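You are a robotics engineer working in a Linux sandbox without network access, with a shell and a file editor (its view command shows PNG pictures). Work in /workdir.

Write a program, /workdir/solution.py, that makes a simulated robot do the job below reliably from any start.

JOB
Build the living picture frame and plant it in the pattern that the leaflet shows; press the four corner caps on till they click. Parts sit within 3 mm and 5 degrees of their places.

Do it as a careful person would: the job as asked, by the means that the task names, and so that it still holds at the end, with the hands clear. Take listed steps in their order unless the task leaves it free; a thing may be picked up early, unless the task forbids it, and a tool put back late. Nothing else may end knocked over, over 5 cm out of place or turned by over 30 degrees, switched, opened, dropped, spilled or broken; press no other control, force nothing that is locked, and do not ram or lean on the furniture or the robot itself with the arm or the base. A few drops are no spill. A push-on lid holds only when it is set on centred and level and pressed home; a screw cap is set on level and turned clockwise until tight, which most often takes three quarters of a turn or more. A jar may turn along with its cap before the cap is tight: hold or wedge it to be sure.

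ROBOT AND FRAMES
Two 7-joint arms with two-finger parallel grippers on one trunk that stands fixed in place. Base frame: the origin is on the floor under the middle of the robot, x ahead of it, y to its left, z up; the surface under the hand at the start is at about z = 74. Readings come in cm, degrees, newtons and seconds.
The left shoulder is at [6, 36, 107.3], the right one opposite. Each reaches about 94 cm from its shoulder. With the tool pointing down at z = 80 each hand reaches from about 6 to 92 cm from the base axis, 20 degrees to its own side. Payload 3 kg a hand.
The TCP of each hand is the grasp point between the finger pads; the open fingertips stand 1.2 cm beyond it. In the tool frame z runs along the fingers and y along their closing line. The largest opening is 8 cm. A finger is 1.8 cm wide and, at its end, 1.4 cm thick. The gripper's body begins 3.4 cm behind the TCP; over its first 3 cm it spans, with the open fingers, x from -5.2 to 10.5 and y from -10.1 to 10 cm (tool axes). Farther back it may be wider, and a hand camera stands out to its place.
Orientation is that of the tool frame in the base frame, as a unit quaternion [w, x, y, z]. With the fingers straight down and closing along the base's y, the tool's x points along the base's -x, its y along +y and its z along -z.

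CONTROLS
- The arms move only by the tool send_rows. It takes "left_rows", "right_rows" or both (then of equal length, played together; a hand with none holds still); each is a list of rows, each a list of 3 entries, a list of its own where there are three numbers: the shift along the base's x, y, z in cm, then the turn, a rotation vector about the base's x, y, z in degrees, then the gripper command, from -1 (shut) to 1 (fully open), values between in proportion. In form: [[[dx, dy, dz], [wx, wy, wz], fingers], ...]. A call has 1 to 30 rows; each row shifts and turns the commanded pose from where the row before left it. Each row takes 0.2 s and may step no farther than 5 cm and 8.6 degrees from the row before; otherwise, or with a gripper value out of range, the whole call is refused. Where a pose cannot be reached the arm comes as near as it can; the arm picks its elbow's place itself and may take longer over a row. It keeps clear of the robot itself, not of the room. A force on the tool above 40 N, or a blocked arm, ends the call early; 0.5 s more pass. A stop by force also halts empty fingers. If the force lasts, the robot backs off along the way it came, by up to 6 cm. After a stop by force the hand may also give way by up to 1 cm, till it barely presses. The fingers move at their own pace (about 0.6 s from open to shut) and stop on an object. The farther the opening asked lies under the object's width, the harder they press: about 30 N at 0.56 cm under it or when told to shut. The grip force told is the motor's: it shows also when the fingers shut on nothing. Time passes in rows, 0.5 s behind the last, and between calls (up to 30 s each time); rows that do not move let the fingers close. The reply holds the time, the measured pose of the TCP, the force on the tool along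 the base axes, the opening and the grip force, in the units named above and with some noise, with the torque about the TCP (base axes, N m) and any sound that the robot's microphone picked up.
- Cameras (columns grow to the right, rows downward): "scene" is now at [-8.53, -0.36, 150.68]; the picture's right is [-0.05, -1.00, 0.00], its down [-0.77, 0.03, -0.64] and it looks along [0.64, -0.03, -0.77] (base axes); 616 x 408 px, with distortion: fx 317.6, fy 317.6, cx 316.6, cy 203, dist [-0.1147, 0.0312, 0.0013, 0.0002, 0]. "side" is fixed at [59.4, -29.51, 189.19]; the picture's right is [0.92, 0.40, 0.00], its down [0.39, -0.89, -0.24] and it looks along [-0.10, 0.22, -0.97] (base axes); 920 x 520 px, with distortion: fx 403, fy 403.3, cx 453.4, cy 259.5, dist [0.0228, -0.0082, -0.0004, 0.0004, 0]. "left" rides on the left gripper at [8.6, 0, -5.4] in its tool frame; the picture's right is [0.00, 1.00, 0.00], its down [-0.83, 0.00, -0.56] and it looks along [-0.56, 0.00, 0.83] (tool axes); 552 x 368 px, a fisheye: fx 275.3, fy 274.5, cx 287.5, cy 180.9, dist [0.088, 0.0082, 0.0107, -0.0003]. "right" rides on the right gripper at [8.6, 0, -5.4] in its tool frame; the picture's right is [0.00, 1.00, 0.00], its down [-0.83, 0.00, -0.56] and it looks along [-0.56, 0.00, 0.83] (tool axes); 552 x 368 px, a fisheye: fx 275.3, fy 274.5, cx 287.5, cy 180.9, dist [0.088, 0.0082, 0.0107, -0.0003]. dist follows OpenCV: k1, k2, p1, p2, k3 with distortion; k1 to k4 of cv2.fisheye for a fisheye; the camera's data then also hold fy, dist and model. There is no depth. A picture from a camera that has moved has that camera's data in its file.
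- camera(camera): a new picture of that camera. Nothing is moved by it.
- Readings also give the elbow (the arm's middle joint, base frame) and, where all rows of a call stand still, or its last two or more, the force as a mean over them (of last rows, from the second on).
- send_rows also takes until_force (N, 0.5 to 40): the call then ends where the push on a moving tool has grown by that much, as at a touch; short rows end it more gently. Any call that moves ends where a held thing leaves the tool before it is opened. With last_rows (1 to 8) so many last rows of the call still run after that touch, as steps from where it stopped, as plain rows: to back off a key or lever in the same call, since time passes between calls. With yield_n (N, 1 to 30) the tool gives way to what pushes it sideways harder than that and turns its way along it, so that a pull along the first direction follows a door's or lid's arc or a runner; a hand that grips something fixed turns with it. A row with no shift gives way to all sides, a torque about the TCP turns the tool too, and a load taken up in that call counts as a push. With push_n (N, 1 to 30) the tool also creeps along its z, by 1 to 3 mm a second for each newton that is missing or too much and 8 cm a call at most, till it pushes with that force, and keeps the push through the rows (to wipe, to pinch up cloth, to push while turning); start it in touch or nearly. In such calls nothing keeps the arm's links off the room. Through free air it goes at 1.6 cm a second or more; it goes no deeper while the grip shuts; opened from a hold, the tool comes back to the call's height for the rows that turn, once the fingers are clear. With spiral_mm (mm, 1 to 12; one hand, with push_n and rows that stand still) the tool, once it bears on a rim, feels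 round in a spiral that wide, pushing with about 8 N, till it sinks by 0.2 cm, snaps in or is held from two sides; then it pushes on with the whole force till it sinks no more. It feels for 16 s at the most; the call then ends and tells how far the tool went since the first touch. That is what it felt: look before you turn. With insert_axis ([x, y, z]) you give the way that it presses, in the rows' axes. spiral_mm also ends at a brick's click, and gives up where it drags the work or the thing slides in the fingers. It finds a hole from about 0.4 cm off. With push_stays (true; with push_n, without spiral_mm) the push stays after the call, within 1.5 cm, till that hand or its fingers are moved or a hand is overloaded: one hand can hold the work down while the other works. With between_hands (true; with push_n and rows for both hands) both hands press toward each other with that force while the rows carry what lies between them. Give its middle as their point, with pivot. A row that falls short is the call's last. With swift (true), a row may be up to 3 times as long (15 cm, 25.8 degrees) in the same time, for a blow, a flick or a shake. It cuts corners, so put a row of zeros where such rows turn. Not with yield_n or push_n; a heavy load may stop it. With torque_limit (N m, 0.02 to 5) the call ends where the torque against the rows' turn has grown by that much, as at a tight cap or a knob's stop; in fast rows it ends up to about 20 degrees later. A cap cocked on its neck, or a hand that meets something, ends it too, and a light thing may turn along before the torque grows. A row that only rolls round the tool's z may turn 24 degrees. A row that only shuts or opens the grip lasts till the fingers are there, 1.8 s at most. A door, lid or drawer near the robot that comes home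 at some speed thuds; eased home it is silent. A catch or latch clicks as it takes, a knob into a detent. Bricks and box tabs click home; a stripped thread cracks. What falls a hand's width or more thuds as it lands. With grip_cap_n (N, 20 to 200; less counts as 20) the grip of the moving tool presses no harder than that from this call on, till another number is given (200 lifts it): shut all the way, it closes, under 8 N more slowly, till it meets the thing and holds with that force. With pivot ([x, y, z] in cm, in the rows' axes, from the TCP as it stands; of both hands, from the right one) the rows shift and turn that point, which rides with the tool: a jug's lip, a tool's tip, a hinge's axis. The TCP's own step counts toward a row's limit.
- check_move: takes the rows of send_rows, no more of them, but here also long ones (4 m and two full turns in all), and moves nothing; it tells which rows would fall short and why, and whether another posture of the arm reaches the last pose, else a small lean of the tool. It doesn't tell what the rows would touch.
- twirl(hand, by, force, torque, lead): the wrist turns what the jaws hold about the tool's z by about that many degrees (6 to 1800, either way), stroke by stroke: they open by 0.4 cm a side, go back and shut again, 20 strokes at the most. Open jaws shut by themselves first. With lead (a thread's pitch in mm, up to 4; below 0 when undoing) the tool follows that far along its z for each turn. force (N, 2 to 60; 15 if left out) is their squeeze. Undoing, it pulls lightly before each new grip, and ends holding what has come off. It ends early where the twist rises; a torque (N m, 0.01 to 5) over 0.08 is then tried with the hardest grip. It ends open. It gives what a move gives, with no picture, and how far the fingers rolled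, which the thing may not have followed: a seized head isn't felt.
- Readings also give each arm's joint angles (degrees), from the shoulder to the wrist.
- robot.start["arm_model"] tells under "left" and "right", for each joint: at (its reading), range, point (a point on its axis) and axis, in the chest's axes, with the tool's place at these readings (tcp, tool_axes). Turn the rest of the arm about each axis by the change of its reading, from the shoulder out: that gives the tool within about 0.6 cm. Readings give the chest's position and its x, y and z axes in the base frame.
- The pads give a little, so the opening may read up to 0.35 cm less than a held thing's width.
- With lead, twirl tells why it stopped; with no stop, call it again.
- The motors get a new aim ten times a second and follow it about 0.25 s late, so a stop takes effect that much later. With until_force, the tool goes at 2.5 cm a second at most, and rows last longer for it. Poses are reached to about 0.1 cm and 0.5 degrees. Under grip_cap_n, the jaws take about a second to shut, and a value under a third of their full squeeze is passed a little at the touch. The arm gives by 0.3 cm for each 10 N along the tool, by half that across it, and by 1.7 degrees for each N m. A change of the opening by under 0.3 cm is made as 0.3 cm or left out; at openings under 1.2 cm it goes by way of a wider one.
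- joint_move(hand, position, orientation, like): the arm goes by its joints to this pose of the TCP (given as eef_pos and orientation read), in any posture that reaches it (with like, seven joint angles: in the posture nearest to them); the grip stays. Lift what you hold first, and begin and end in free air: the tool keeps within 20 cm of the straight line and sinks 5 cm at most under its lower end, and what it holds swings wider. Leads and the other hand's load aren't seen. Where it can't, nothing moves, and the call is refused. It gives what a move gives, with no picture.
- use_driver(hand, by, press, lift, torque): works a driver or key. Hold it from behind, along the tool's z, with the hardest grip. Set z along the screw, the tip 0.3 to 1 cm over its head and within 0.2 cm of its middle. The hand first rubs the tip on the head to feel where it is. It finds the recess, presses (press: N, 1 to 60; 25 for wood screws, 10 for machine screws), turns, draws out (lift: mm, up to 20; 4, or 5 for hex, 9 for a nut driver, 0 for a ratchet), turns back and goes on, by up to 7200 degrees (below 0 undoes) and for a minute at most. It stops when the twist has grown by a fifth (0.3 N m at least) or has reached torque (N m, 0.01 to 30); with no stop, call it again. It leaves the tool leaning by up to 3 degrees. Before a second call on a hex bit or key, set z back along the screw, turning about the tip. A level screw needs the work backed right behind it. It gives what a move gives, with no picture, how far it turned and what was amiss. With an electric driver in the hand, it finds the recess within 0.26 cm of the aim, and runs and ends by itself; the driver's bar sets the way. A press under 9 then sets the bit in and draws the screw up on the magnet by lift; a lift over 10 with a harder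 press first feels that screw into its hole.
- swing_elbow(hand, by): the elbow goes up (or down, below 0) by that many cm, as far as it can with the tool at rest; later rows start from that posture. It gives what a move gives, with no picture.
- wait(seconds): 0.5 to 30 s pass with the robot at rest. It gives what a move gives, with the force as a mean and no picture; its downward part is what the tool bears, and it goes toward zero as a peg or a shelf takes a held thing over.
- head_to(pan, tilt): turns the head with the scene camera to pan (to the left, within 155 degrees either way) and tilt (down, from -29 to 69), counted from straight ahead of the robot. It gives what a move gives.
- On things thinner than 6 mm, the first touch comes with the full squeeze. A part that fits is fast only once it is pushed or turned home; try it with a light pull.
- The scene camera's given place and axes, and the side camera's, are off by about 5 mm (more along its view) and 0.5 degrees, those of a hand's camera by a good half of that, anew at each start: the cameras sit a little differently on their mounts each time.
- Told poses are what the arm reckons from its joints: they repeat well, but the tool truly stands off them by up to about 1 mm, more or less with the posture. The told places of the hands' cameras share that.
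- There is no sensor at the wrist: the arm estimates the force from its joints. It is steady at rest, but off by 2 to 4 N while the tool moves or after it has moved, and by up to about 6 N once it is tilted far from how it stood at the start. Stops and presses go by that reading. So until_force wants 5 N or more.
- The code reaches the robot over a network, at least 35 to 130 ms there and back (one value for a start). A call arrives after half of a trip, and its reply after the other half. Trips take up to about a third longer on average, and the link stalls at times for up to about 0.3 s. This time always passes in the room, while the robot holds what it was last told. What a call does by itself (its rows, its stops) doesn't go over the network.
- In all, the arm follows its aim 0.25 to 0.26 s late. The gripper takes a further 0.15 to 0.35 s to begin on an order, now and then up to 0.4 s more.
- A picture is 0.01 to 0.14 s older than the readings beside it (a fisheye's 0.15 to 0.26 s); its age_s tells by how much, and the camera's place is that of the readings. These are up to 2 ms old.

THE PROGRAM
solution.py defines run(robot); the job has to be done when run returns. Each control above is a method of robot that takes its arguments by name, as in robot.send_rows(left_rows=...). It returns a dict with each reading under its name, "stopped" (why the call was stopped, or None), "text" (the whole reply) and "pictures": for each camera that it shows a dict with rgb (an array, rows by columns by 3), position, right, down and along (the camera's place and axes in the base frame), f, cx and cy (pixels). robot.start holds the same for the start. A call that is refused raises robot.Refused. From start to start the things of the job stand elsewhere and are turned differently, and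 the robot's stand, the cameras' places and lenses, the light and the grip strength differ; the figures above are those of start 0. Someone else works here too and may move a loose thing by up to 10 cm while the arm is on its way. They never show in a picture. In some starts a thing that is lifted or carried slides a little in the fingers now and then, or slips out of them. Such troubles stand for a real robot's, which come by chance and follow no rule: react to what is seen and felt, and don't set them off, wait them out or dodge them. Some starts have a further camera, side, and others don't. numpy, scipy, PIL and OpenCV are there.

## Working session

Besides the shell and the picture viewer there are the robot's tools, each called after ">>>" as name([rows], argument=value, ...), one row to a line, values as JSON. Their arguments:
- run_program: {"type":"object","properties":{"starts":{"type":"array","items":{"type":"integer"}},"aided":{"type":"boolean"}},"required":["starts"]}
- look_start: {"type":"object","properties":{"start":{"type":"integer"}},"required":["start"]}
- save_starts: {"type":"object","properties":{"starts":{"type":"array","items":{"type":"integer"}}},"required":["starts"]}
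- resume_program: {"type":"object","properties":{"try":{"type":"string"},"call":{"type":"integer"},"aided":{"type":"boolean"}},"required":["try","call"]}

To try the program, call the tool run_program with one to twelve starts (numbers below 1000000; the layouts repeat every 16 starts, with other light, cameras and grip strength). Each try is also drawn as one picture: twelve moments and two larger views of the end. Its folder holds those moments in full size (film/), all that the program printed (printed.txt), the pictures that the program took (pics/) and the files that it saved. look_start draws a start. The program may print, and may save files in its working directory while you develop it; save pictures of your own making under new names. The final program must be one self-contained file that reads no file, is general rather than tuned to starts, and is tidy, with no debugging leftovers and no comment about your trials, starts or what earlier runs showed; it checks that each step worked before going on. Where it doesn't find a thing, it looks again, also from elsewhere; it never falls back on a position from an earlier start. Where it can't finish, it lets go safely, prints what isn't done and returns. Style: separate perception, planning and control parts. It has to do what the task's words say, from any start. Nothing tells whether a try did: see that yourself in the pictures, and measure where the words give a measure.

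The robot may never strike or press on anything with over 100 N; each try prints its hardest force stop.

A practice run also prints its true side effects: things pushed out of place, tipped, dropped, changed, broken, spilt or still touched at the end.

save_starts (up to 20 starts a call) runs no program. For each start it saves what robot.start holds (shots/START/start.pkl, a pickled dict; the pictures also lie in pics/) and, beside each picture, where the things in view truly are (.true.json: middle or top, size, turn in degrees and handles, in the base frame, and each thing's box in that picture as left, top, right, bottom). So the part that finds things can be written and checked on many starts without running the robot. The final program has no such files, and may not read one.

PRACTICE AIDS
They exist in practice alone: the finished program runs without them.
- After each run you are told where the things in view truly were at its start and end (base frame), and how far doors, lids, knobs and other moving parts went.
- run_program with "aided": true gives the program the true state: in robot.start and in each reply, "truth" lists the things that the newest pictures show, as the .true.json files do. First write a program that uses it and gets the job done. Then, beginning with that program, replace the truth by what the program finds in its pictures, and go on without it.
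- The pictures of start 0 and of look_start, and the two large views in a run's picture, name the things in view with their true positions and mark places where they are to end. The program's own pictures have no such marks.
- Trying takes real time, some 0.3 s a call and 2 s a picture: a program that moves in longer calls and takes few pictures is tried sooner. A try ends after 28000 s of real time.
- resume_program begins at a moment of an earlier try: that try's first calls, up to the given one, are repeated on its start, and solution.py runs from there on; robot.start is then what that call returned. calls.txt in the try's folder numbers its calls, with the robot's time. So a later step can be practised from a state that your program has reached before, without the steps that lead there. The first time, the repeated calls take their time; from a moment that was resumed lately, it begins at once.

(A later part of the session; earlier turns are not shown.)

```bash
cd /workdir; cat src/35_fit.py src/40_bench.py
```

```text
# ======================================================================
# Perception: fitting a model to the edges in pictures
# ======================================================================

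EDGE_NOISE = 1.5                                             # pixels
POSTURE_NOISE = np.array([0.03, 0.03, 0.03, 0.06, 0.06, 0.06])   # of a camera's told pose
MOUNT_NOISE = np.array([0.3, 0.3, 0.7, 0.35, 0.35, 0.35])
SEARCH_STEP = 0.5                                            # pixels


class Trace:
    """The edges of a model that one view should show, and where that view has them."""

    def __init__(self, kind, pose, view, blockers):
        points, directions, first, second = kind.edges.transpose(1, 0, 2)
        eye = carry(inverse(pose), view.pose[:3, 3])
        rays = unit(points - eye)
        facing = np.stack([-(first * rays).sum(1), -(second * rays).sum(1)])
        outline = (facing.max(0) > 0) & (facing.min(0) <= 0)
        bend = (first * second).sum(1)
        marking = (bend > 0.999) & (facing.min(0) > 0.25)
        crease = (bend < 0.75) & (facing.min(0) > 0.18)
        across = unit(np.cross(directions, rays))
        across *= np.where((across * (first + second)).sum(1) < 0, -1, 1)[:, None]
        points = points + kind.rounding * (np.where(outline[:, None], across, unit(first + second))
                                           - (first + second) / (1 + bend)[:, None]) * ~marking[:, None]
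        keep = np.flatnonzero(outline | marking | crease)
        own = (kind.core + kind.crown.grown(0.15)).moved(pose)
        keep = keep[view.shows(carry(pose, points[keep]), blockers + own)]
        self.kind, self.view, self.points = kind, view, points[keep]
        self.outline, self.crosswise = outline[keep], np.abs(directions[keep, 0]) < 0.7
        grazing = (bend < 0.5) & (facing.max(0) < 0.18)
        self.trust = np.select([outline & grazing, crease], [0.25, 0.5], 1.0)[keep]
        self.pixels = view.project(carry(pose, self.points))
        along = unit(view.project(carry(pose, self.points + 0.01 * directions[keep])) - self.pixels)
        outward = view.project(carry(pose, self.points + 0.01 * across[keep])) - self.pixels
        self.normals = along[:, ::-1] * (1, -1)
        self.normals *= np.where((self.normals * outward).sum(1) < 0, -1, 1)[:, None]
        self.offsets = self.weights = np.zeros(len(keep))

    def profiles(self, image, offsets):
        along = self.normals[:, ::-1] * (1, -1)
        lines = self.pixels[:, None] + offsets[:, None] * self.normals[:, None]
        return sum(sample(image, lines + side * along[:, None]) for side in (-1.0, 0.0, 1.0)) / 3

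    def take_peaks(self, strength, offsets, reach):
        """Keeps the strongest peak of each line, nearer ones preferred."""
        inner = strength[:, 1:-1]
        peaks = (inner >= strength[:, :-2]) & (inner > strength[:, 2:])
        merit = peaks * inner * np.exp(-0.5 * (offsets[1:-1] / (0.7 * reach)) ** 2)
        rows, best = np.arange(len(merit)), merit.argmax(1) + 1
        left, top, right = (strength[rows, best + side] for side in (-1, 0, 1))
        between = np.clip(0.5 * (left - right) / np.minimum(left - 2 * top + right, -1e-9), -1, 1)
        self.offsets = offsets[best] + between * (offsets[1] - offsets[0])
        return np.where(merit.max(1) > 0, top, 0.0)

    def find_edges(self, reach):
        """Looks along each normal for a step in colour."""
        offsets = np.arange(-reach - 1.5, reach + 1.6, SEARCH_STEP)
        colours = self.profiles(self.view.sharp, offsets)
        steps = colours[:, 2:] - colours[:, :-2]
        grey = steps.mean(2, keepdims=True)
        strength = np.linalg.norm(grey + 2.0 * (steps - grey), axis=2)
        top = self.take_peaks(strength, offsets[1:-1], reach)
        floor = 1.5 * self.view.grain + 0.8
        self.weights = np.clip(top / floor - 1, 0, 1) * self.trust

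    def find_borders(self, reach):
        """Looks along each outline's normal for the place where the part's material ends."""
        offsets = np.arange(-reach - 4.0, reach + 4.1, 1.0)
        share = self.profiles(self.view.material(*self.kind.materials), offsets)
        kernel = np.array([[1, 1, 1, 0, -1, -1, -1]], np.float32) / 3
        strength = cv2.filter2D(share, -1, kernel)[:, 3:-3] if len(share) else share[:, 3:-3]
        self.weights = np.clip(2 * self.take_peaks(strength, offsets[3:-3], reach) - 0.4, 0, 1) * self.outline

    def linearise(self, pose, pivot, camera):
        """Misfits in pixels, and how they change with small motions about the pivot and of the camera."""
        points = carry(inverse(camera) @ pose, self.points)
        pixels = self.view.lens(points + np.array([np.zeros(3), X, Y, Z])[:, None] * 1e-3)
        slope = ((pixels[1:] - pixels[0]) * self.normals).sum(2).T / 1e-3
        misfit = ((pixels[0] - self.pixels) * self.normals).sum(1) - self.offsets
        own = slope @ camera[:3, :3].T @ pivot[:3, :3]
        arms = carry(inverse(pivot) @ pose, self.points)
        return misfit, np.c_[own, np.radians(np.cross(arms, own))], -np.c_[slope, np.radians(np.cross(points, slope))]

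    def matches(self, tolerance):
        """For each point, whether an edge lies within about so many pixels of it."""
        self.find_edges(2.5)
        return self.weights / self.trust * np.exp(-0.5 * (self.offsets / tolerance) ** 2)

    def votes(self):
        """For each point of the outline: whether an edge lies there, the material's share inside and outside,
        and whether the point belongs to an end of the part."""
        shares = self.profiles(self.view.material(*self.kind.materials), np.array([-3.0, 3.0]))
        return np.c_[self.matches(1.2), shares, self.crosswise][self.outline]


def fit_pose(kind, guess, views, spread, borders=(), edges=(3.0, 1.5), blockers=Boxes(), pivot=None, calibrate=False):
    """Refines a pose, first on the material's borders and then on edges, within the reaches given in pixels.

    The spread tells how far the guess may be off along and about the pivot's axes, which are the base
    frame's unless told otherwise. With calibrate, the mount of the views' camera is corrected as well.
    """
    pivot = shift(guess[:3, 3]) if pivot is None else pivot
    eye, pose, offset = views[0].eye, guess, inverse(pivot) @ guess
    noise = np.r_[spread, MOUNT_NOISE if calibrate else np.full(6, 1e-4), np.tile(POSTURE_NOISE, len(views))]
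    state = np.zeros(len(noise))
    if calibrate:
        state[6:12] = np.r_[eye.correction[:3, 3], rotation_vector(eye.correction)]
    for finder, reach in [(Trace.find_borders, r) for r in borders] + [(Trace.find_edges, r) for r in edges]:
        traces = [Trace(kind, pose, view, blockers) for view in views]
        for trace in traces:
            finder(trace, reach)
        for tolerance in (reach, 0.6 * reach, 0.4 * reach):
            normal, pull = np.diag(noise ** -2.0), -state / noise ** 2
            for index, trace in enumerate(traces):
                own = np.arange(6) + 12 + 6 * index
                misfit, by_model, by_camera = trace.linearise(pose, pivot, trace.view.pose @ small_motion(state[own]))
                weights = trace.weights / (1 + (misfit / tolerance) ** 2) ** 2 / EDGE_NOISE ** 2
                rows, columns = np.c_[by_model, by_camera, by_camera], np.r_[:12, own]
                normal[np.ix_(columns, columns)] += rows.T @ (rows * weights[:, None])
                pull[columns] -= rows.T @ (weights * misfit)
            step = np.linalg.solve(normal, pull)
            state += step
            pivot = pivot @ small_motion(step[:6])
            pose = pivot @ offset
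            if calibrate:
                eye.correction = small_motion(state[6:12])
    return pose


def support(kind, pose, views, blockers=Boxes()):
    """How well outline and colour bear a part out, from 0 to 1. Little outline in view counts as little support.

    A slat's long edges fit anywhere along it, so its ends have to fit as well.
    """
    edge, inside, outside, ends = np.concatenate([Trace(kind, pose, view, blockers).votes() for view in views]).T
    votes, count = edge * (0.7 + 0.3 * inside), max(len(edge), 15)
    by_edges = votes.sum() / count
    if kind.is_slat and ends.sum() > 5:
        by_edges = min(by_edges, 0.4 * by_edges + 0.6 * votes @ ends / ends.sum() + 0.1)
    by_colour = (edge * np.maximum(inside, 0.3) + inside * (1 - outside)).sum() / (2 * count)
    return float(by_edges + by_colour) / 2


def agreement(kind, pose, views, blockers):
    """For a part that is expected there: the share of its edges, along and across it, that the pictures show."""
    traces = [Trace(kind, pose, view, blockers) for view in views]
    found, crosswise = np.concatenate([np.c_[trace.matches(2.0), trace.crosswise] for trace in traces]).T
    share = found.sum() / max(len(found), 15)
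    groups = [group for group in (found[crosswise > 0], found[crosswise == 0]) if len(group) > 5]
    return float(min([share] + [(share + group.mean()) / 2 + 0.05 for group in groups]))


def filling(kind, pose, views, blockers):
    """How much of what lies just inside a part's outline looks like its material."""
    inside = np.concatenate([Trace(kind, pose, view, blockers).votes()[:, 1] for view in views])
    return float(inside.sum() / max(len(inside), 5))
# ======================================================================
# Perception: the workplace
# ======================================================================

SURFACE_HEIGHT = 74.0


def spot_board(view):
    """Rough poses of the base board, the best first: a patch of pale wood in a ring of green mat."""
    step, level = 0.5, SURFACE_HEIGHT + MAT_THICKNESS + BOARD_THICKNESS
    grid = plane_grid(shift(62, 0, level), 45, 55, step)
    pixels = view.project(grid)
    redness = sample(view.colours(), pixels)[..., 0]
    redness = np.clip(redness - np.percentile(redness[view.frames(pixels)], 4), 0, 0.42)
    found = []
    for yaw in range(-40, 41, 5):
        x, y, _ = np.abs(np.moveaxis(plane_grid(turn(Z, -yaw), 20, 20, step), -1, 0))
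        inside, ring = (x < 7) & (y < 13), (x < 11) & (y < 16.5) & ((x > 8.5) | (y > 14))
        score = cv2.filter2D(redness, -1, (inside / inside.sum() - ring / ring.sum()).astype(np.float32))
        found.append((score.max(), shift(grid.reshape(-1, 3)[score.argmax()]) @ turn(Z, yaw)))
    score, pose = max(found, key=lambda entry: entry[0])
    return pose if score > 0.17 else None


def learn_mat_colour(board, views):
    """Takes the greenest third of what lies round the board for the mat's colour in this camera."""
    points = plane_grid(board @ shift(0, 0, -BOARD_THICKNESS), 14, 20, 0.7).reshape(-1, 3)
    colours = np.concatenate([sample(colour_of(view.smooth(2.0)), view.project(points[view.shows(points)]))
                              for view in views])
    green = colours[colours[:, 0] < np.percentile(colours[:, 0], 15) + 0.08]
    views[0].eye.mat_colour = np.median(green, axis=0)


def calibrate_on_board(guess, views, level_known=False):
    """The board's pose as this hand's camera sees it, or None; corrects the camera's mount on the way."""
    learn_mat_colour(guess, views)
    eye, results = views[0].eye, []
    for rise in (0.0,) if level_known else (0.0, -1.0, 1.0):
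        eye.correction = np.eye(4)
        pose = fit_pose(BOARD, raised(guess, rise), views, (2, 2, 0.01, 0.03, 0.03, 5),
                        borders=(30, 18, 10, 6), edges=(), calibrate=True)
        pose = fit_pose(BOARD, pose, views, (1, 1, 0.01 if level_known else 1, 0.03, 0.03, 2),
                        (5, 4), (3, 2, 1.5, 1.5), calibrate=True)
        results.append((support(BOARD, pose, views), pose, eye.correction))
    score, pose, eye.correction = max(results, key=lambda entry: entry[0])
    return pose if score > 0.65 else None


def ground_picture(views, grid, *materials):
    """For each point of a grid, the mean chance over the views that it shows these materials."""
    total, count = np.zeros(grid.shape[:2]), np.zeros(grid.shape[:2])
    for view in views:
        pixels = view.project(grid)
        seen = view.frames(pixels) * sample(view.unobstructed.astype(np.float32), pixels)
        total += seen * sample(view.material(*materials), pixels)
        count += seen
    return total / np.maximum(count, 1)


def measure_mat(board, views):
    """The mat's extent in the board's frame, as x0, x1, y0, y1."""
    step, half_x, half_y = 0.25, 45, 65
    grid = plane_grid(board @ shift(0, 0, -BOARD_THICKNESS), half_x, half_y, step)
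    green = cv2.morphologyEx(np.uint8(ground_picture(views, grid, "mat", "green") > 0.4), cv2.MORPH_OPEN, np.ones((7, 7)))
    x, y = (np.flatnonzero(green.sum(axis) * step > 6) * step for axis in (1, 0))
    return np.r_[x[[0, -1]] - half_x, y[[0, -1]] - half_y] + np.tile((-step / 2, step / 2), 2)


def read_pattern(leaflet, view):
    """The plants of the leaflet's picture from above, far row first and each row from the left, or None."""
    step = 0.06
    grid = plane_grid(leaflet, LEAFLET_SIZE[1] / 2 + 2, LEAFLET_SIZE[0] / 2 + 2, step)[::-1, ::-1]
    pixels = view.project(grid)
    seen = view.frames(pixels) & (sample(view.unobstructed.astype(np.float32), pixels) > 0.5)
    wood = np.uint8(seen & (sample(view.material("red"), pixels) > 0.4))
    outlines, _ = cv2.findContours(cv2.morphologyEx(wood, cv2.MORPH_CLOSE, np.ones((13, 13))),
                                   cv2.RETR_EXTERNAL, cv2.CHAIN_APPROX_SIMPLE)
    for outline in sorted(outlines, key=cv2.contourArea, reverse=True):
        left, top, width, height = cv2.boundingRect(outline)
        square_on = cv2.contourArea(cv2.convexHull(outline)) > 0.88 * width * height
        if not (square_on and width * step > 7 and 1.55 < width / height < 2.05):
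            continue
        colours = sample(view.colours(), pixels)
        scale = np.array([height / 14.8, width / 26.4])
        plants = []
        for x, y in CELLS:
            row, column = np.array([top + height / 2, left + width / 2]) - scale * (x, y)
            patch = colours[int(row - scale[0]):int(row + scale[0]), int(column - scale[1]):int(column + scale[1])]
            plants.append(np.median(patch[patch[..., 2] >= np.percentile(patch[..., 2], 60)], axis=0))
        names = name_plants(plants, PLANTS * 2)
        return names if all(names) else None
    return None


def name_plants(colours, names):
    """Shares the names out among these colours of leaves, by their hue; one that suits none gets no name."""
    hues = np.array([MATERIALS[name][0][:2] for name in names]) - GREY
    misfit = angle_between((np.array(colours)[:, :2] - GREY)[:, None], hues[None])
    return [names[column] if misfit[row, column] < 55 else "" for row, column in zip(*linear_sum_assignment(misfit))]


class Bench:
    """The base board, which may slide, and what stays in place: the mat, the table, the leaflet and the wall."""

    def __init__(self, board):
        self.board = board
        self.site = board       # where the board stood at first; the surroundings are given in this frame
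        self.mat = (-25.0, 35.0, -45.0, 45.0)
        self.stands = Boxes()

    @property
    def level(self):
        return self.board[2, 3]

    @property
    def leaflet(self):
        foot = self.site @ shift(LEAFLET_GAP, 0, -BOARD_THICKNESS)
        return foot @ turn(Y, LEAFLET_LEAN - 90) @ shift(LEAFLET_SIZE[1] / 2, 0, 0)

    @property
    def screen(self):
        return Boxes([self.leaflet @ shift(0, 0, -0.3)], [(LEAFLET_SIZE[1] / 2, LEAFLET_SIZE[0] / 2, 0.3)])

    @property
    def solids(self):
        mat, table = -BOARD_THICKNESS, -BOARD_THICKNESS - MAT_THICKNESS
        trays = (-5, 60, self.mat[3] + 8, self.mat[3] + 50, table, table + 5)
        wall = (-60, 60, -80, self.mat[2] - WALL_GAP, -10, 90)
        fixed = Boxes.spanning((*self.mat, table - 3, mat), (-40, 60, -90, 90, table - 10, table), trays, wall)
        return fixed.moved(self.site) + BOARD.solid.moved(self.board) + self.stands + self.screen

    @property
    def clutter(self):
        """The layer over the table in which a part may be, wherever it has been moved to."""
        return Boxes.spanning((-40, 60, -90, 90, -10, 5.6)).moved(self.site)

    def add_stand(self, divider):
        """Notes the four little blocks that an upright divider stands between."""
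        x = 0.7 * divider.kind.half[0]
        blocks = Boxes.spanning(*[(end - 0.9, end + 0.9, -1.1, 1.1, 0, 0.9) for end in (-x, x)])
        self.stands += blocks.moved(divider.pose @ shift(0, 0, -divider.kind.half[2]))

    def ground(self, points):
        """The height of the board, the mat or the table under each point."""
        on_site, on_board = (carry(inverse(pose), points)[..., :2] for pose in (self.site, self.board))
        on_mat = ((on_site > self.mat[::2]) & (on_site < self.mat[1::2])).all(-1)
        return self.level - BOARD_THICKNESS * (np.abs(on_board) > BOARD.half[:2]).any(-1) - MAT_THICKNESS * ~on_mat
```

```bash
cd /workdir; cat src/45_find.py src/50_scene.py
```

```text
# ======================================================================
# Perception: finding the parts
# ======================================================================

VOXEL = 0.4
FOUND = 0.55                      # the least support for a part that is taken as found
SURE = 0.68                       # and for one that no other kind of part could account for
THERE = 0.62                      # the least agreement for one that is expected
LOOSE = (1, 1, 1, 12, 12, 12)     # spreads of a part's pose: in any attitude,
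RESTING = (1, 1, 0.05, 0.3, 0.3, 8)  # and flat on the ground


@dataclass(eq=False)
class Part:
    kind: Kind
    pose: np.ndarray
    plant: str = ""

    @property
    def boxes(self):
        return self.kind.solid.moved(self.pose)

    @property
    def place(self):
        return self.pose[:3, 3]

    @property
    def tilt(self):
        return angle_between(self.pose[:3, 2], Z)


def boxes_of(parts):
    return Boxes.union(part.boxes for part in parts)


def grounded(bench, kind, poses):
    poses = poses.copy()
    poses[..., 2, 3] = bench.ground(poses[..., :3, 3]) + kind.depth(poses)
    return poses


def laid_flat(bench, kind, pose):
    """The nearest pose that lies flat on the ground."""
    upward = max([*pose[:3, :3].T, *-pose[:3, :3].T], key=lambda axis: axis[2])
    return grounded(bench, kind, turned_in_place(pose, swing(upward, Z)))


def levelled(bench, kind, pose):
    """The pose flat on the ground that this one is close to, or None."""
    flat, points = laid_flat(bench, kind, pose), kind.edges[:, 0]
    return flat if np.linalg.norm(carry(flat, points) - carry(pose, points), axis=1).max() < 0.85 else None


class Hull:
    """A block of space, carved by several views down to where parts may be."""

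    def __init__(self, bench, views, low, high):
        self.bench, self.views, self.low = bench, views, np.r_[low, bench.level - 2.4]
        self.shape = np.ceil(np.r_[np.subtract(high, low), 10.5] / VOXEL).astype(int)
        self.points = (np.indices(self.shape).reshape(3, -1).T * VOXEL + self.low).astype(np.float32)
        self.above = self.points[:, 2] > bench.ground(self.points) - VOXEL / 2
        blocks = np.array_split(self.points, 16)
        self.lookups = [np.concatenate([self.pixels_of(view, block) for block in blocks]) for view in views]
        self.seen = sum((lookup >= 0).astype(np.float32) for lookup in self.lookups)

    def pixels_of(self, view, points):
        """The index of the pixel that shows each point, or -1."""
        pixels = view.project(points)
        framed = view.frames(pixels)
        lookup = np.where(framed, np.round(pixels) @ (1, view.rgb.shape[1]), 0).astype(np.int32)
        clear = framed & view.unobstructed.ravel()[lookup] & ~self.bench.screen.hide(view.pose[:3, 3], points)
        return np.where(clear, lookup, -1)

    def evidence(self, kind, known):
        """Near 1 where the views show this material unexplained, and below 0 where they see past."""
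        alike = boxes_of(part for part in known if part.kind.materials == kind.materials)
        if kind.materials == BOARD.materials:
            alike += BOARD.body.moved(self.bench.board) + self.bench.stands
        total, explained = np.zeros(len(self.points), np.float32), alike.grown(0.1) + self.bench.screen
        for view, lookup in zip(self.views, self.lookups):
            vote = view.material(*kind.materials) * ~view.silhouette(explained) - 2 * view.material(*BACKGROUND)
            total += np.append(vote, 0).astype(np.float32)[lookup]
        return np.clip(total / np.maximum(self.seen, 2), -1, 1) * self.above

    def rate(self, evidence, kind, poses):
        """How well the evidence fills the part's body at each pose and ends round it."""
        points, weights = probes(kind)
        cells = np.clip(np.round((carry(poses, points) - self.low) / VOXEL).astype(int), 0, self.shape - 1)
        values = evidence.reshape(self.shape)[cells[..., 0], cells[..., 1], cells[..., 2]]
        return np.where(weights > 0, values, np.maximum(values, 0)) @ weights

    def propose(self, kind, known, random):
        """A few distinct poses that suit the evidence."""
        evidence = self.evidence(kind, known)
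        seeds = np.flatnonzero(evidence > 0.3)
        seeds = seeds[~boxes_of(known).grown(0.3).contain(self.points[seeds])]
        if not len(seeds):
            return []
        count, odds = int(1500 * kind.half[0]), evidence[seeds].astype(float) ** 3
        places = self.points[random.choice(seeds, count, p=odds / odds.sum())]
        rest = random.integers(len(kind.rests), size=count)
        poses = turned_in_place(make_pose(kind.rests[rest, :3, :3], places), turn(Z, random.uniform(0, 360, count)))
        poses[count // 5:] = grounded(self.bench, kind, poses[count // 5:])
        rating = np.concatenate([self.rate(evidence, kind, block) for block in np.array_split(poses, count // 1000)])
        proposals = []
        for _ in range(12):
            best = rating.argmax()
            proposals.append(self.improve(evidence, kind, poses[best], random))
            near = np.linalg.norm(poses[:, :3, 3] - poses[best, :3, 3], axis=1) < 1.0 + 0.15 * kind.half[0]
            rating[near & (rest == rest[best])] = -np.inf
        proposals.sort(key=lambda entry: -entry[0])
        return [pose for value, pose in proposals[:6] if value > max(0.1, proposals[0][0] - 0.3)]

    def improve(self, evidence, kind, pose, random):
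        reach = np.r_[0.3 + 0.06 * kind.half[0], 0.35, 0.35, 4, 20 / (2 + kind.half[0]), 40 / (2 + kind.half[0])]
        for scale in np.geomspace(1.3, 0.3, 8):
            steps = random.normal(size=(80, 6)) * reach * scale * (random.random((80, 6)) < 0.6)
            steps[0] = 0
            trials = pose @ small_motion(steps)
            rating = self.rate(evidence, kind, trials)
            pose = trials[rating.argmax()]
        return rating.max(), pose


@cache
def probes(kind):
    """Points in and just round a part's body, weighted for and against."""
    points = np.random.default_rng(0).uniform(-1, 1, (4000, 3)) * (kind.half + 1.0)
    count = int(30 + 5 * kind.half[0])
    inside = points[kind.body.grown(-0.15).contain(points)][:count]
    around = points[kind.body.grown(1.0).contain(points) & ~kind.solid.grown(0.35).contain(points)][:count]
    return np.r_[inside, around], np.r_[np.full(len(inside), 1 / len(inside)), np.full(len(around), -0.7 / len(around))]


def best_views(kind, pose, views, blockers):
    """The views that show most of a part, and largest."""
    points = carry(pose, kind.edges[::5, 0])
    merit = np.array([view.shows(points, blockers).mean() / distance(view.pose, pose) for view in views])
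    return [views[index] for index in np.argsort(-merit)[:5] if merit[index] > 0.25 * merit.max()]


def refine(bench, kind, guess, views, blockers):
    """The support and the pose of a part near the guess; flat on the ground where the pictures allow that."""
    pose = fit_pose(kind, guess, views, LOOSE, (8, 5, 4), (3, 2), blockers)
    score, flat = support(kind, pose, views, blockers), levelled(bench, kind, pose)
    if flat is not None:
        flat = fit_pose(kind, flat, views, RESTING, (), (3, 2, 1.5), blockers)
        flat_score = support(kind, flat, views, blockers) + 0.04
        if flat_score > score:
            return flat_score, flat
    return score, pose


def look_alikes(bench, kind, pose):
    """Other poses at about the same place, which a fit cannot reach by small steps."""
    if kind.is_slat:
        lift = shift(0, 0, (pose - grounded(bench, kind, pose))[2, 3])
        rolled = [lift @ grounded(bench, kind, pose @ turn(X, angle)) for angle in (90, 180, 270)]
        return rolled + [pose @ shift(along, 0, 0) for along in (-0.8, 0.8)]
    upright = make_pose(place=pose[:3, 3])
    turned = [upright @ turn(Z, yaw) for yaw in range(0, 360 // kind.symmetry, 30)] + [pose @ turn(X, 180)]
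    return [grounded(bench, kind, pose) for pose in turned]


def find_part(hull, kind, known, least, random):
    """One more part of this kind beyond the known ones, with at least this support; or None."""
    bench, others, fits = hull.bench, boxes_of(known), []
    for guess in hull.propose(kind, known, random):
        blockers = (others + bench.screen).near(guess[:3, 3], 25)
        if views := best_views(kind, guess, hull.views, blockers):
            score, pose = refine(bench, kind, guess, views, blockers)
            if kind.body.clearance(others, pose[None])[0] > -0.4:
                fits.append((score, pose, views, blockers))
    if not fits:
        return None
    score, pose, views, blockers = max(fits, key=lambda fit: fit[0])
    rivals = [refine(bench, kind, guess, views, blockers) for guess in look_alikes(bench, kind, pose)]
    score, pose = max([(score, pose), *rivals], key=lambda fit: fit[0])
    return Part(kind, right_way_up(kind, pose, views)) if score > least else None


def right_way_up(kind, pose, views):
    """A standing cap has much the same outline either way up; the dark hole in its foot tells which it is."""
    if kind is not CAP or abs(pose[2, 2]) < 0.8:
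        return pose
    upright = pose if pose[2, 2] > 0 else pose @ turn(X, 180)
    return upright @ turn(X, 180 * (hole_contrast(upright, views) < 0.6))


def hole_contrast(upright, views):
    """The brightness in the middle of a cap's upper end, over that of the ring round it."""
    middle, ring = (np.array([sample(view.sharp, view.project(carry(upright, circle(radius, 0, 0, 0.74)))).mean(1)
                              for view in views]) for radius in (0.1, 0.6))
    return np.median(middle.mean(1) / np.percentile(ring, 25, axis=1))


def leaf_colour(plug, views, blockers):
    points = carry(plug.pose, np.concatenate([circle(0.8, 0, 0, z, 8) for z in (3.0, 3.6)]))
    colours = [sample(view.colours(), view.project(points[view.shows(points, blockers)]))
               for view in best_views(PLUG, plug.pose, views, blockers)]
    return np.median(np.concatenate([[(*GREY, 0)], *colours]), axis=0)
# ======================================================================
# Perception: keeping track of the parts
# ======================================================================

PLACE_LIMITS = (0.3, 5.0)   # how far from its slot a part may sit, in cm and degrees
PLAY = 0.09   # a side is slid this far outwards on its pins, which leaves room for what goes between the sides


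@dataclass(eq=False)
class Slot:
    """A place in the finished picture, in the board's frame, and the part that has been seen to sit there."""
    kind: Kind
    pose: np.ndarray
    plant: str = ""
    part: Part = None
    tried: bool = False
    presses: int = 0
    clicked: bool = False

    @property
    def done(self):
        return self.part is not None and (self.clicked or self.kind is not CAP)

    def takes(self, part):
        return part.kind is self.kind and part.plant == self.plant

    @property
    def outwards(self):
        """For a side, the direction away from the board's middle; nothing for other parts."""
        return unit(self.pose[:3, 3] * (1, 1, 0)) * (self.kind in (LONG_SIDE, SHORT_SIDE))

    @property
    def catches(self):
        """The heights over the seat at which the part might have stuck."""
        return (1.2, 2.2) if self.kind is PLUG else (0.0, 0.4, 0.9)

    def misfit(self, board, pose):
        """How far a pose lies from this place, and by what angle it is turned."""
        offset = inverse(board @ self.pose) @ pose
        angles = np.linalg.norm(rotation_vector(offset @ self.kind.twins), axis=1)
        return np.linalg.norm(offset[:3, 3]), angle_between(offset[:3, 2], Z) if self.kind is CAP else angles.min()

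    def holds(self, board, pose):
        """Whether a part at this pose sits here. A plug that is down in its cell has no room to sit otherwise."""
        return bool(np.less(self.misfit(board, pose), (0.8, 15) if self.kind is PLUG else PLACE_LIMITS).all())

    def __str__(self):
        return f"{self.plant} {self.kind.name} at x {self.pose[0, 3]:.1f}, y {self.pose[1, 3]:.1f} of the board".strip()


def leaflet_steps(pattern):
    """The slots, step by step in the leaflet's order."""
    across = turn(Z, 90)
    return [
        [Slot(LONG_SIDE, shift(side * (PIN_X + PLAY), 0, LONG_SIDE.half[2]) @ across) for side in (1, -1)],
        [Slot(SHORT_SIDE, shift(0, side * (PIN_Y + PLAY), SHORT_SIDE.half[2])) for side in (1, -1)],
        [Slot(CAP, shift(x, y, FRAME_HEIGHT + CAP.half[2])) for x, y in PINS],
        [Slot(LONG_DIVIDER, shift(0, 0, LONG_DIVIDER.half[2] - GROOVE_DEPTH) @ across)],
        [Slot(SHORT_DIVIDER, shift(0, y, SHORT_DIVIDER.half[2])) for y in (0, CELL_PITCH, -CELL_PITCH)],
        [Slot(PLUG, shift(x, y, PLUG.half[2]), plant) for (x, y), plant in zip(CELLS, pattern)],
    ]


class Scene:
    """The bench, the parts that have been found on it and the slots that they have been put into."""

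    def __init__(self, bench):
        self.bench = bench
        self.parts, self.pattern, self.steps, self.slots = [], [], [], []

    def adopt(self, pattern):
        self.pattern, self.steps = pattern, leaflet_steps(pattern)
        self.slots = [slot for step in self.steps for slot in step]

    @property
    def loose(self):
        return [part for part in self.parts if all(slot.part is not part for slot in self.slots)]

    @property
    def open_slots(self):
        """What is left to do in the first step that is not finished."""
        return next((slots for step in self.steps if (slots := [slot for slot in step if not slot.done])), [])

    def missing(self, kind):
        return kind.count - sum(part.kind is kind for part in self.parts)

    def seat(self, slot, part):
        slot.part, part.pose = part, self.bench.board @ slot.pose
        if part not in self.parts:
            self.parts.append(part)

    def move_board(self, board):
        self.bench.board = board
        for slot in self.slots:
            if slot.part:
                self.seat(slot, slot.part)

    def forget(self, part):
        self.parts = [other for other in self.parts if other is not part]

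    def blockers(self, without=None):
        """What may hide a part from a camera."""
        pins = BOARD.crown.moved(self.bench.board)
        return boxes_of(part for part in self.parts if part is not without) + self.bench.screen + pins

    def obstacles(self, without=None):
        """What the hand must keep clear of. The leaves of a plug may be brushed as long as it is not planted."""
        loose = self.loose
        return self.bench.solids + Boxes.union(
            (part.kind.body + part.kind.crown.grown(-0.35 * (part in loose))).moved(part.pose)
            for part in self.parts if part is not without)

    def search(self, views, low, high):
        """Brings the list of parts up to date between two corners."""
        for part in self.loose:
            if (part.place[:2] > low + 3).all() and (part.place[:2] < high - 3).all():
                self.confirm(part, views)
        self.review_slots(views)
        hull, random = Hull(self.bench, views, low, high), np.random.default_rng(len(views))
        for least, kind in itertools.product((SURE, FOUND), sorted(KINDS, key=lambda kind: -kind.half[0])):
            while self.missing(kind) and (part := find_part(hull, kind, self.parts, least, random)):
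                self.parts.append(part)
        self.name_plugs(views)
        for slot, part in itertools.product(self.open_slots, self.loose):
            if not slot.part and slot.takes(part) and slot.holds(self.bench.board, part.pose):
                self.seat(slot, part)

    def confirm(self, part, views):
        """Drops a part that the views should show well but do not bear out."""
        blockers = self.blockers(part)
        near = [view for view in best_views(part.kind, part.pose, views, blockers) if distance(view.pose, part.pose) < 45]
        if len(near) > 1 and sum(Trace(part.kind, part.pose, view, blockers).outline.sum() for view in near) > 30:
            score, pose = refine(self.bench, part.kind, part.pose, near, blockers)
            if score < SURE:
                self.forget(part)
            elif small_size(inverse(part.pose) @ pose) > 0.3:
                part.pose = pose

    def review_slots(self, views):
        """Looks whether a missing part sits in one of the slots that were thought to be empty."""
        for slot in self.open_slots:
            part = Part(slot.kind, self.bench.board @ slot.pose, slot.plant)
            wanted = sum(other.takes(part) for other in self.slots) > sum(map(slot.takes, self.parts))
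            near = [view for view in views if distance(view.pose, part.pose) < 38 and view.shows(part.place[None])[0]]
            if slot.tried and not slot.part and wanted and near and self.examine(slot, part, near, self.bench.board):
                self.seat(slot, part)

    def name_plugs(self, views):
        plugs = [part for part in self.parts if part.kind is PLUG]
        left = Counter(self.pattern) - Counter(plug.plant for plug in plugs)
        if new := [plug for plug in plugs if not plug.plant]:
            colours = [leaf_colour(plug, views, self.blockers(plug)) for plug in new]
            for plug, plant in zip(new, name_plants(colours, list(left.elements()))):
                plug.plant = plant
                if not plant:
                    self.forget(plug)

    def track(self, part, view, cover=Boxes()):
        """Corrects a part's pose from a close picture; tells whether the part is still there."""
        kind, blockers = part.kind, (self.blockers(part) + cover).near(part.place, 20)
        flat = levelled(self.bench, kind, part.pose)
        resting = flat is not None and np.allclose(flat[2], part.pose[2], atol=0.06)
        spread = RESTING if resting else (0.6, 0.6, 0.15, *np.full(2, 14 / kind.half[0]), 6)
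        fits = [fit_pose(kind, part.pose, [view], spread, (), (4, 3, 2), blockers)]
        fits += [fit_pose(kind, part.pose @ shift(along, 0, 0), [view], spread, (14, 8, 5), (4, 3, 2), blockers)
                 for along in ((0, -0.6, 0.6) if kind.is_slat else (0,))]
        scores = [agreement(kind, pose, [view], blockers) - 0.08 * distance(pose, part.pose) for pose in fits]
        if max(scores) < THERE:
            return False
        part.pose = right_way_up(kind, fits[np.argmax(scores)], [view])
        return True

    def stranger_near(self, point, view):
        """Whether the picture shows something within a hand's reach of this point that no known part accounts for."""
        grid = plane_grid(shift(*point[:2], self.bench.ground(point)), 7.5, 7.5, 0.25)
        pixels = view.project(grid)
        fixed = BOARD.solid.moved(self.bench.board) + self.bench.stands
        known = view.silhouette((self.blockers() + fixed).grown(0.7).near(point, 25))
        strange = view.material("red", "pale", "soil", "brass") * (view.unobstructed & ~known)
        patch = np.uint8(view.frames(pixels) & (sample(strange, pixels) > 0.6))
        return bool(cv2.erode(patch, np.ones((5, 5))).any())

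    @property
    def assembly(self):
        """The board with the slats that sit on it, as one model."""
        built = [(BOARD, np.eye(4))] + [(slot.kind, slot.pose) for slot in self.slots if slot.part and slot.kind.is_slat]
        edges = np.concatenate([kind.edges @ pose[:3, :3].T + np.outer((1, 0, 0, 0), pose[:3, 3]) for kind, pose in built])
        body = Boxes.union(kind.body.moved(pose) for kind, pose in built)
        return Kind("frame", ("pale", "red") if len(built) > 1 else ("pale",), 1, edges, body, (), 0.0, crown=BOARD.crown)

    def board_in(self, views, board, unsure=Boxes()):
        """The board's pose as close pictures have it, leaving an unsure region out; None if it is not about there."""
        model = self.assembly
        others = [part for part in self.parts if part in self.loose or not part.kind.is_slat]
        blockers = boxes_of(others).grown(0.25) + unsure
        fits = [fit_pose(model, board, views, (0.06, 0.06, 0.01, 0.02, 0.02, 0.12), (), (4, 3, 2), blockers),
                fit_pose(model, board, views, (0.4, 0.4, 0.01, 0.02, 0.02, 1.5), (), (9, 6, 4, 3, 2), blockers)]
        scores = np.array([agreement(model, pose, views, blockers) for pose in fits])
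        return fits[np.argmax(scores + (0.1, 0))] if scores.max() > THERE else None

    def board_among(self, views, board):
        """The board's pose in pictures from several sides, wherever it has got to; or None."""
        model, level = self.assembly, board[2, 3]
        blockers = boxes_of(part for part in self.loose).grown(0.25)
        guesses = [board] + [raised(pose, level - pose[2, 3]) for pose in map(spot_board, views) if pose is not None]
        fits = [fit_pose(model, guess, views, (2, 2, 0.01, 0.02, 0.02, 6), borders, (6, 4, 3, 2), blockers)
                for guess in guesses for borders in ((), (24, 14, 8))]
        best = max(fits, key=lambda pose: agreement(model, pose, views, blockers))
        return self.board_in(views, best)

    def track_held(self, part, view):
        """Corrects the pose of a held part where the picture shows that it has slid between the pads."""
        kind, in_tool = part.kind, inverse(view.tool) @ part.pose
        blockers = self.blockers(part).grown(-0.05).near(part.place, 15)
        square, give = max(0.4, 1 / kind.half[0]), 0.3 if kind is CAP else 1.0
        firm = (0.1 * give, 0.03, 0.05 * give, square, max(square, 1), square)
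        pose = fit_pose(kind, part.pose, [view], firm, (), (4, 3, 2), blockers, view.tool)
        fits = [(agreement(kind, pose, [view], blockers) + 0.1, pose)]
        for slide, sink, pitch in itertools.product((0, -0.7, 0.7), (0, 0.6), (0, -10, 10)):
            guess = view.tool @ shift(slide * give, 0, sink) @ turn(Y, pitch) @ in_tool
            spread = (0.4 * give, 0.03, 0.3, square, 5, square)
            pose = fit_pose(kind, guess, [view], spread, (16, 7), (6, 3, 2), blockers, view.tool)
            slid, risen = small_size(inverse(part.pose) @ pose), (pose - part.pose)[2, 3] > 0.1
            fits.append((agreement(kind, pose, [view], blockers) - 0.02 * slid - 0.08 * risen, pose))
        score, pose = max(fits, key=lambda fit: fit[0])
        if score > 0.5:
            part.pose = pose

    def examine(self, slot, part, views, board):
        """Whether the pictures show the part sitting in the slot; its pose is set to their best fit."""
        kind, blockers = slot.kind, self.blockers(part).grown(-0.05) + BOARD.body.grown(-0.05).moved(board)
        seat = board @ slot.pose
        spread = (0.3, 0.3, 0.3, *np.full(3, max(1.5, 8 / kind.half[0])))
        guesses = [(0.0, (0.12, 0.12, 0.03, 0.5, 0.5, 2), 0.12)] + [(rise, spread, 0.0) for rise in slot.catches]
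        fits = [fit_pose(kind, raised(seat, rise), views, spread, (), (5, 3, 2), blockers) for rise, spread, _ in guesses]
        scores = [agreement(kind, pose, views, blockers) + guess[2] for pose, guess in zip(fits, guesses)]
        part.pose = fits[np.argmax(scores)]
        plant = name_plants([leaf_colour(Part(PLUG, seat), views, Boxes())], PLANTS)[0] if kind is PLUG else ""
        there = max(scores) > THERE and filling(kind, part.pose, views, blockers) > 0.3
        return there and plant == slot.plant and slot.holds(board, part.pose)
```

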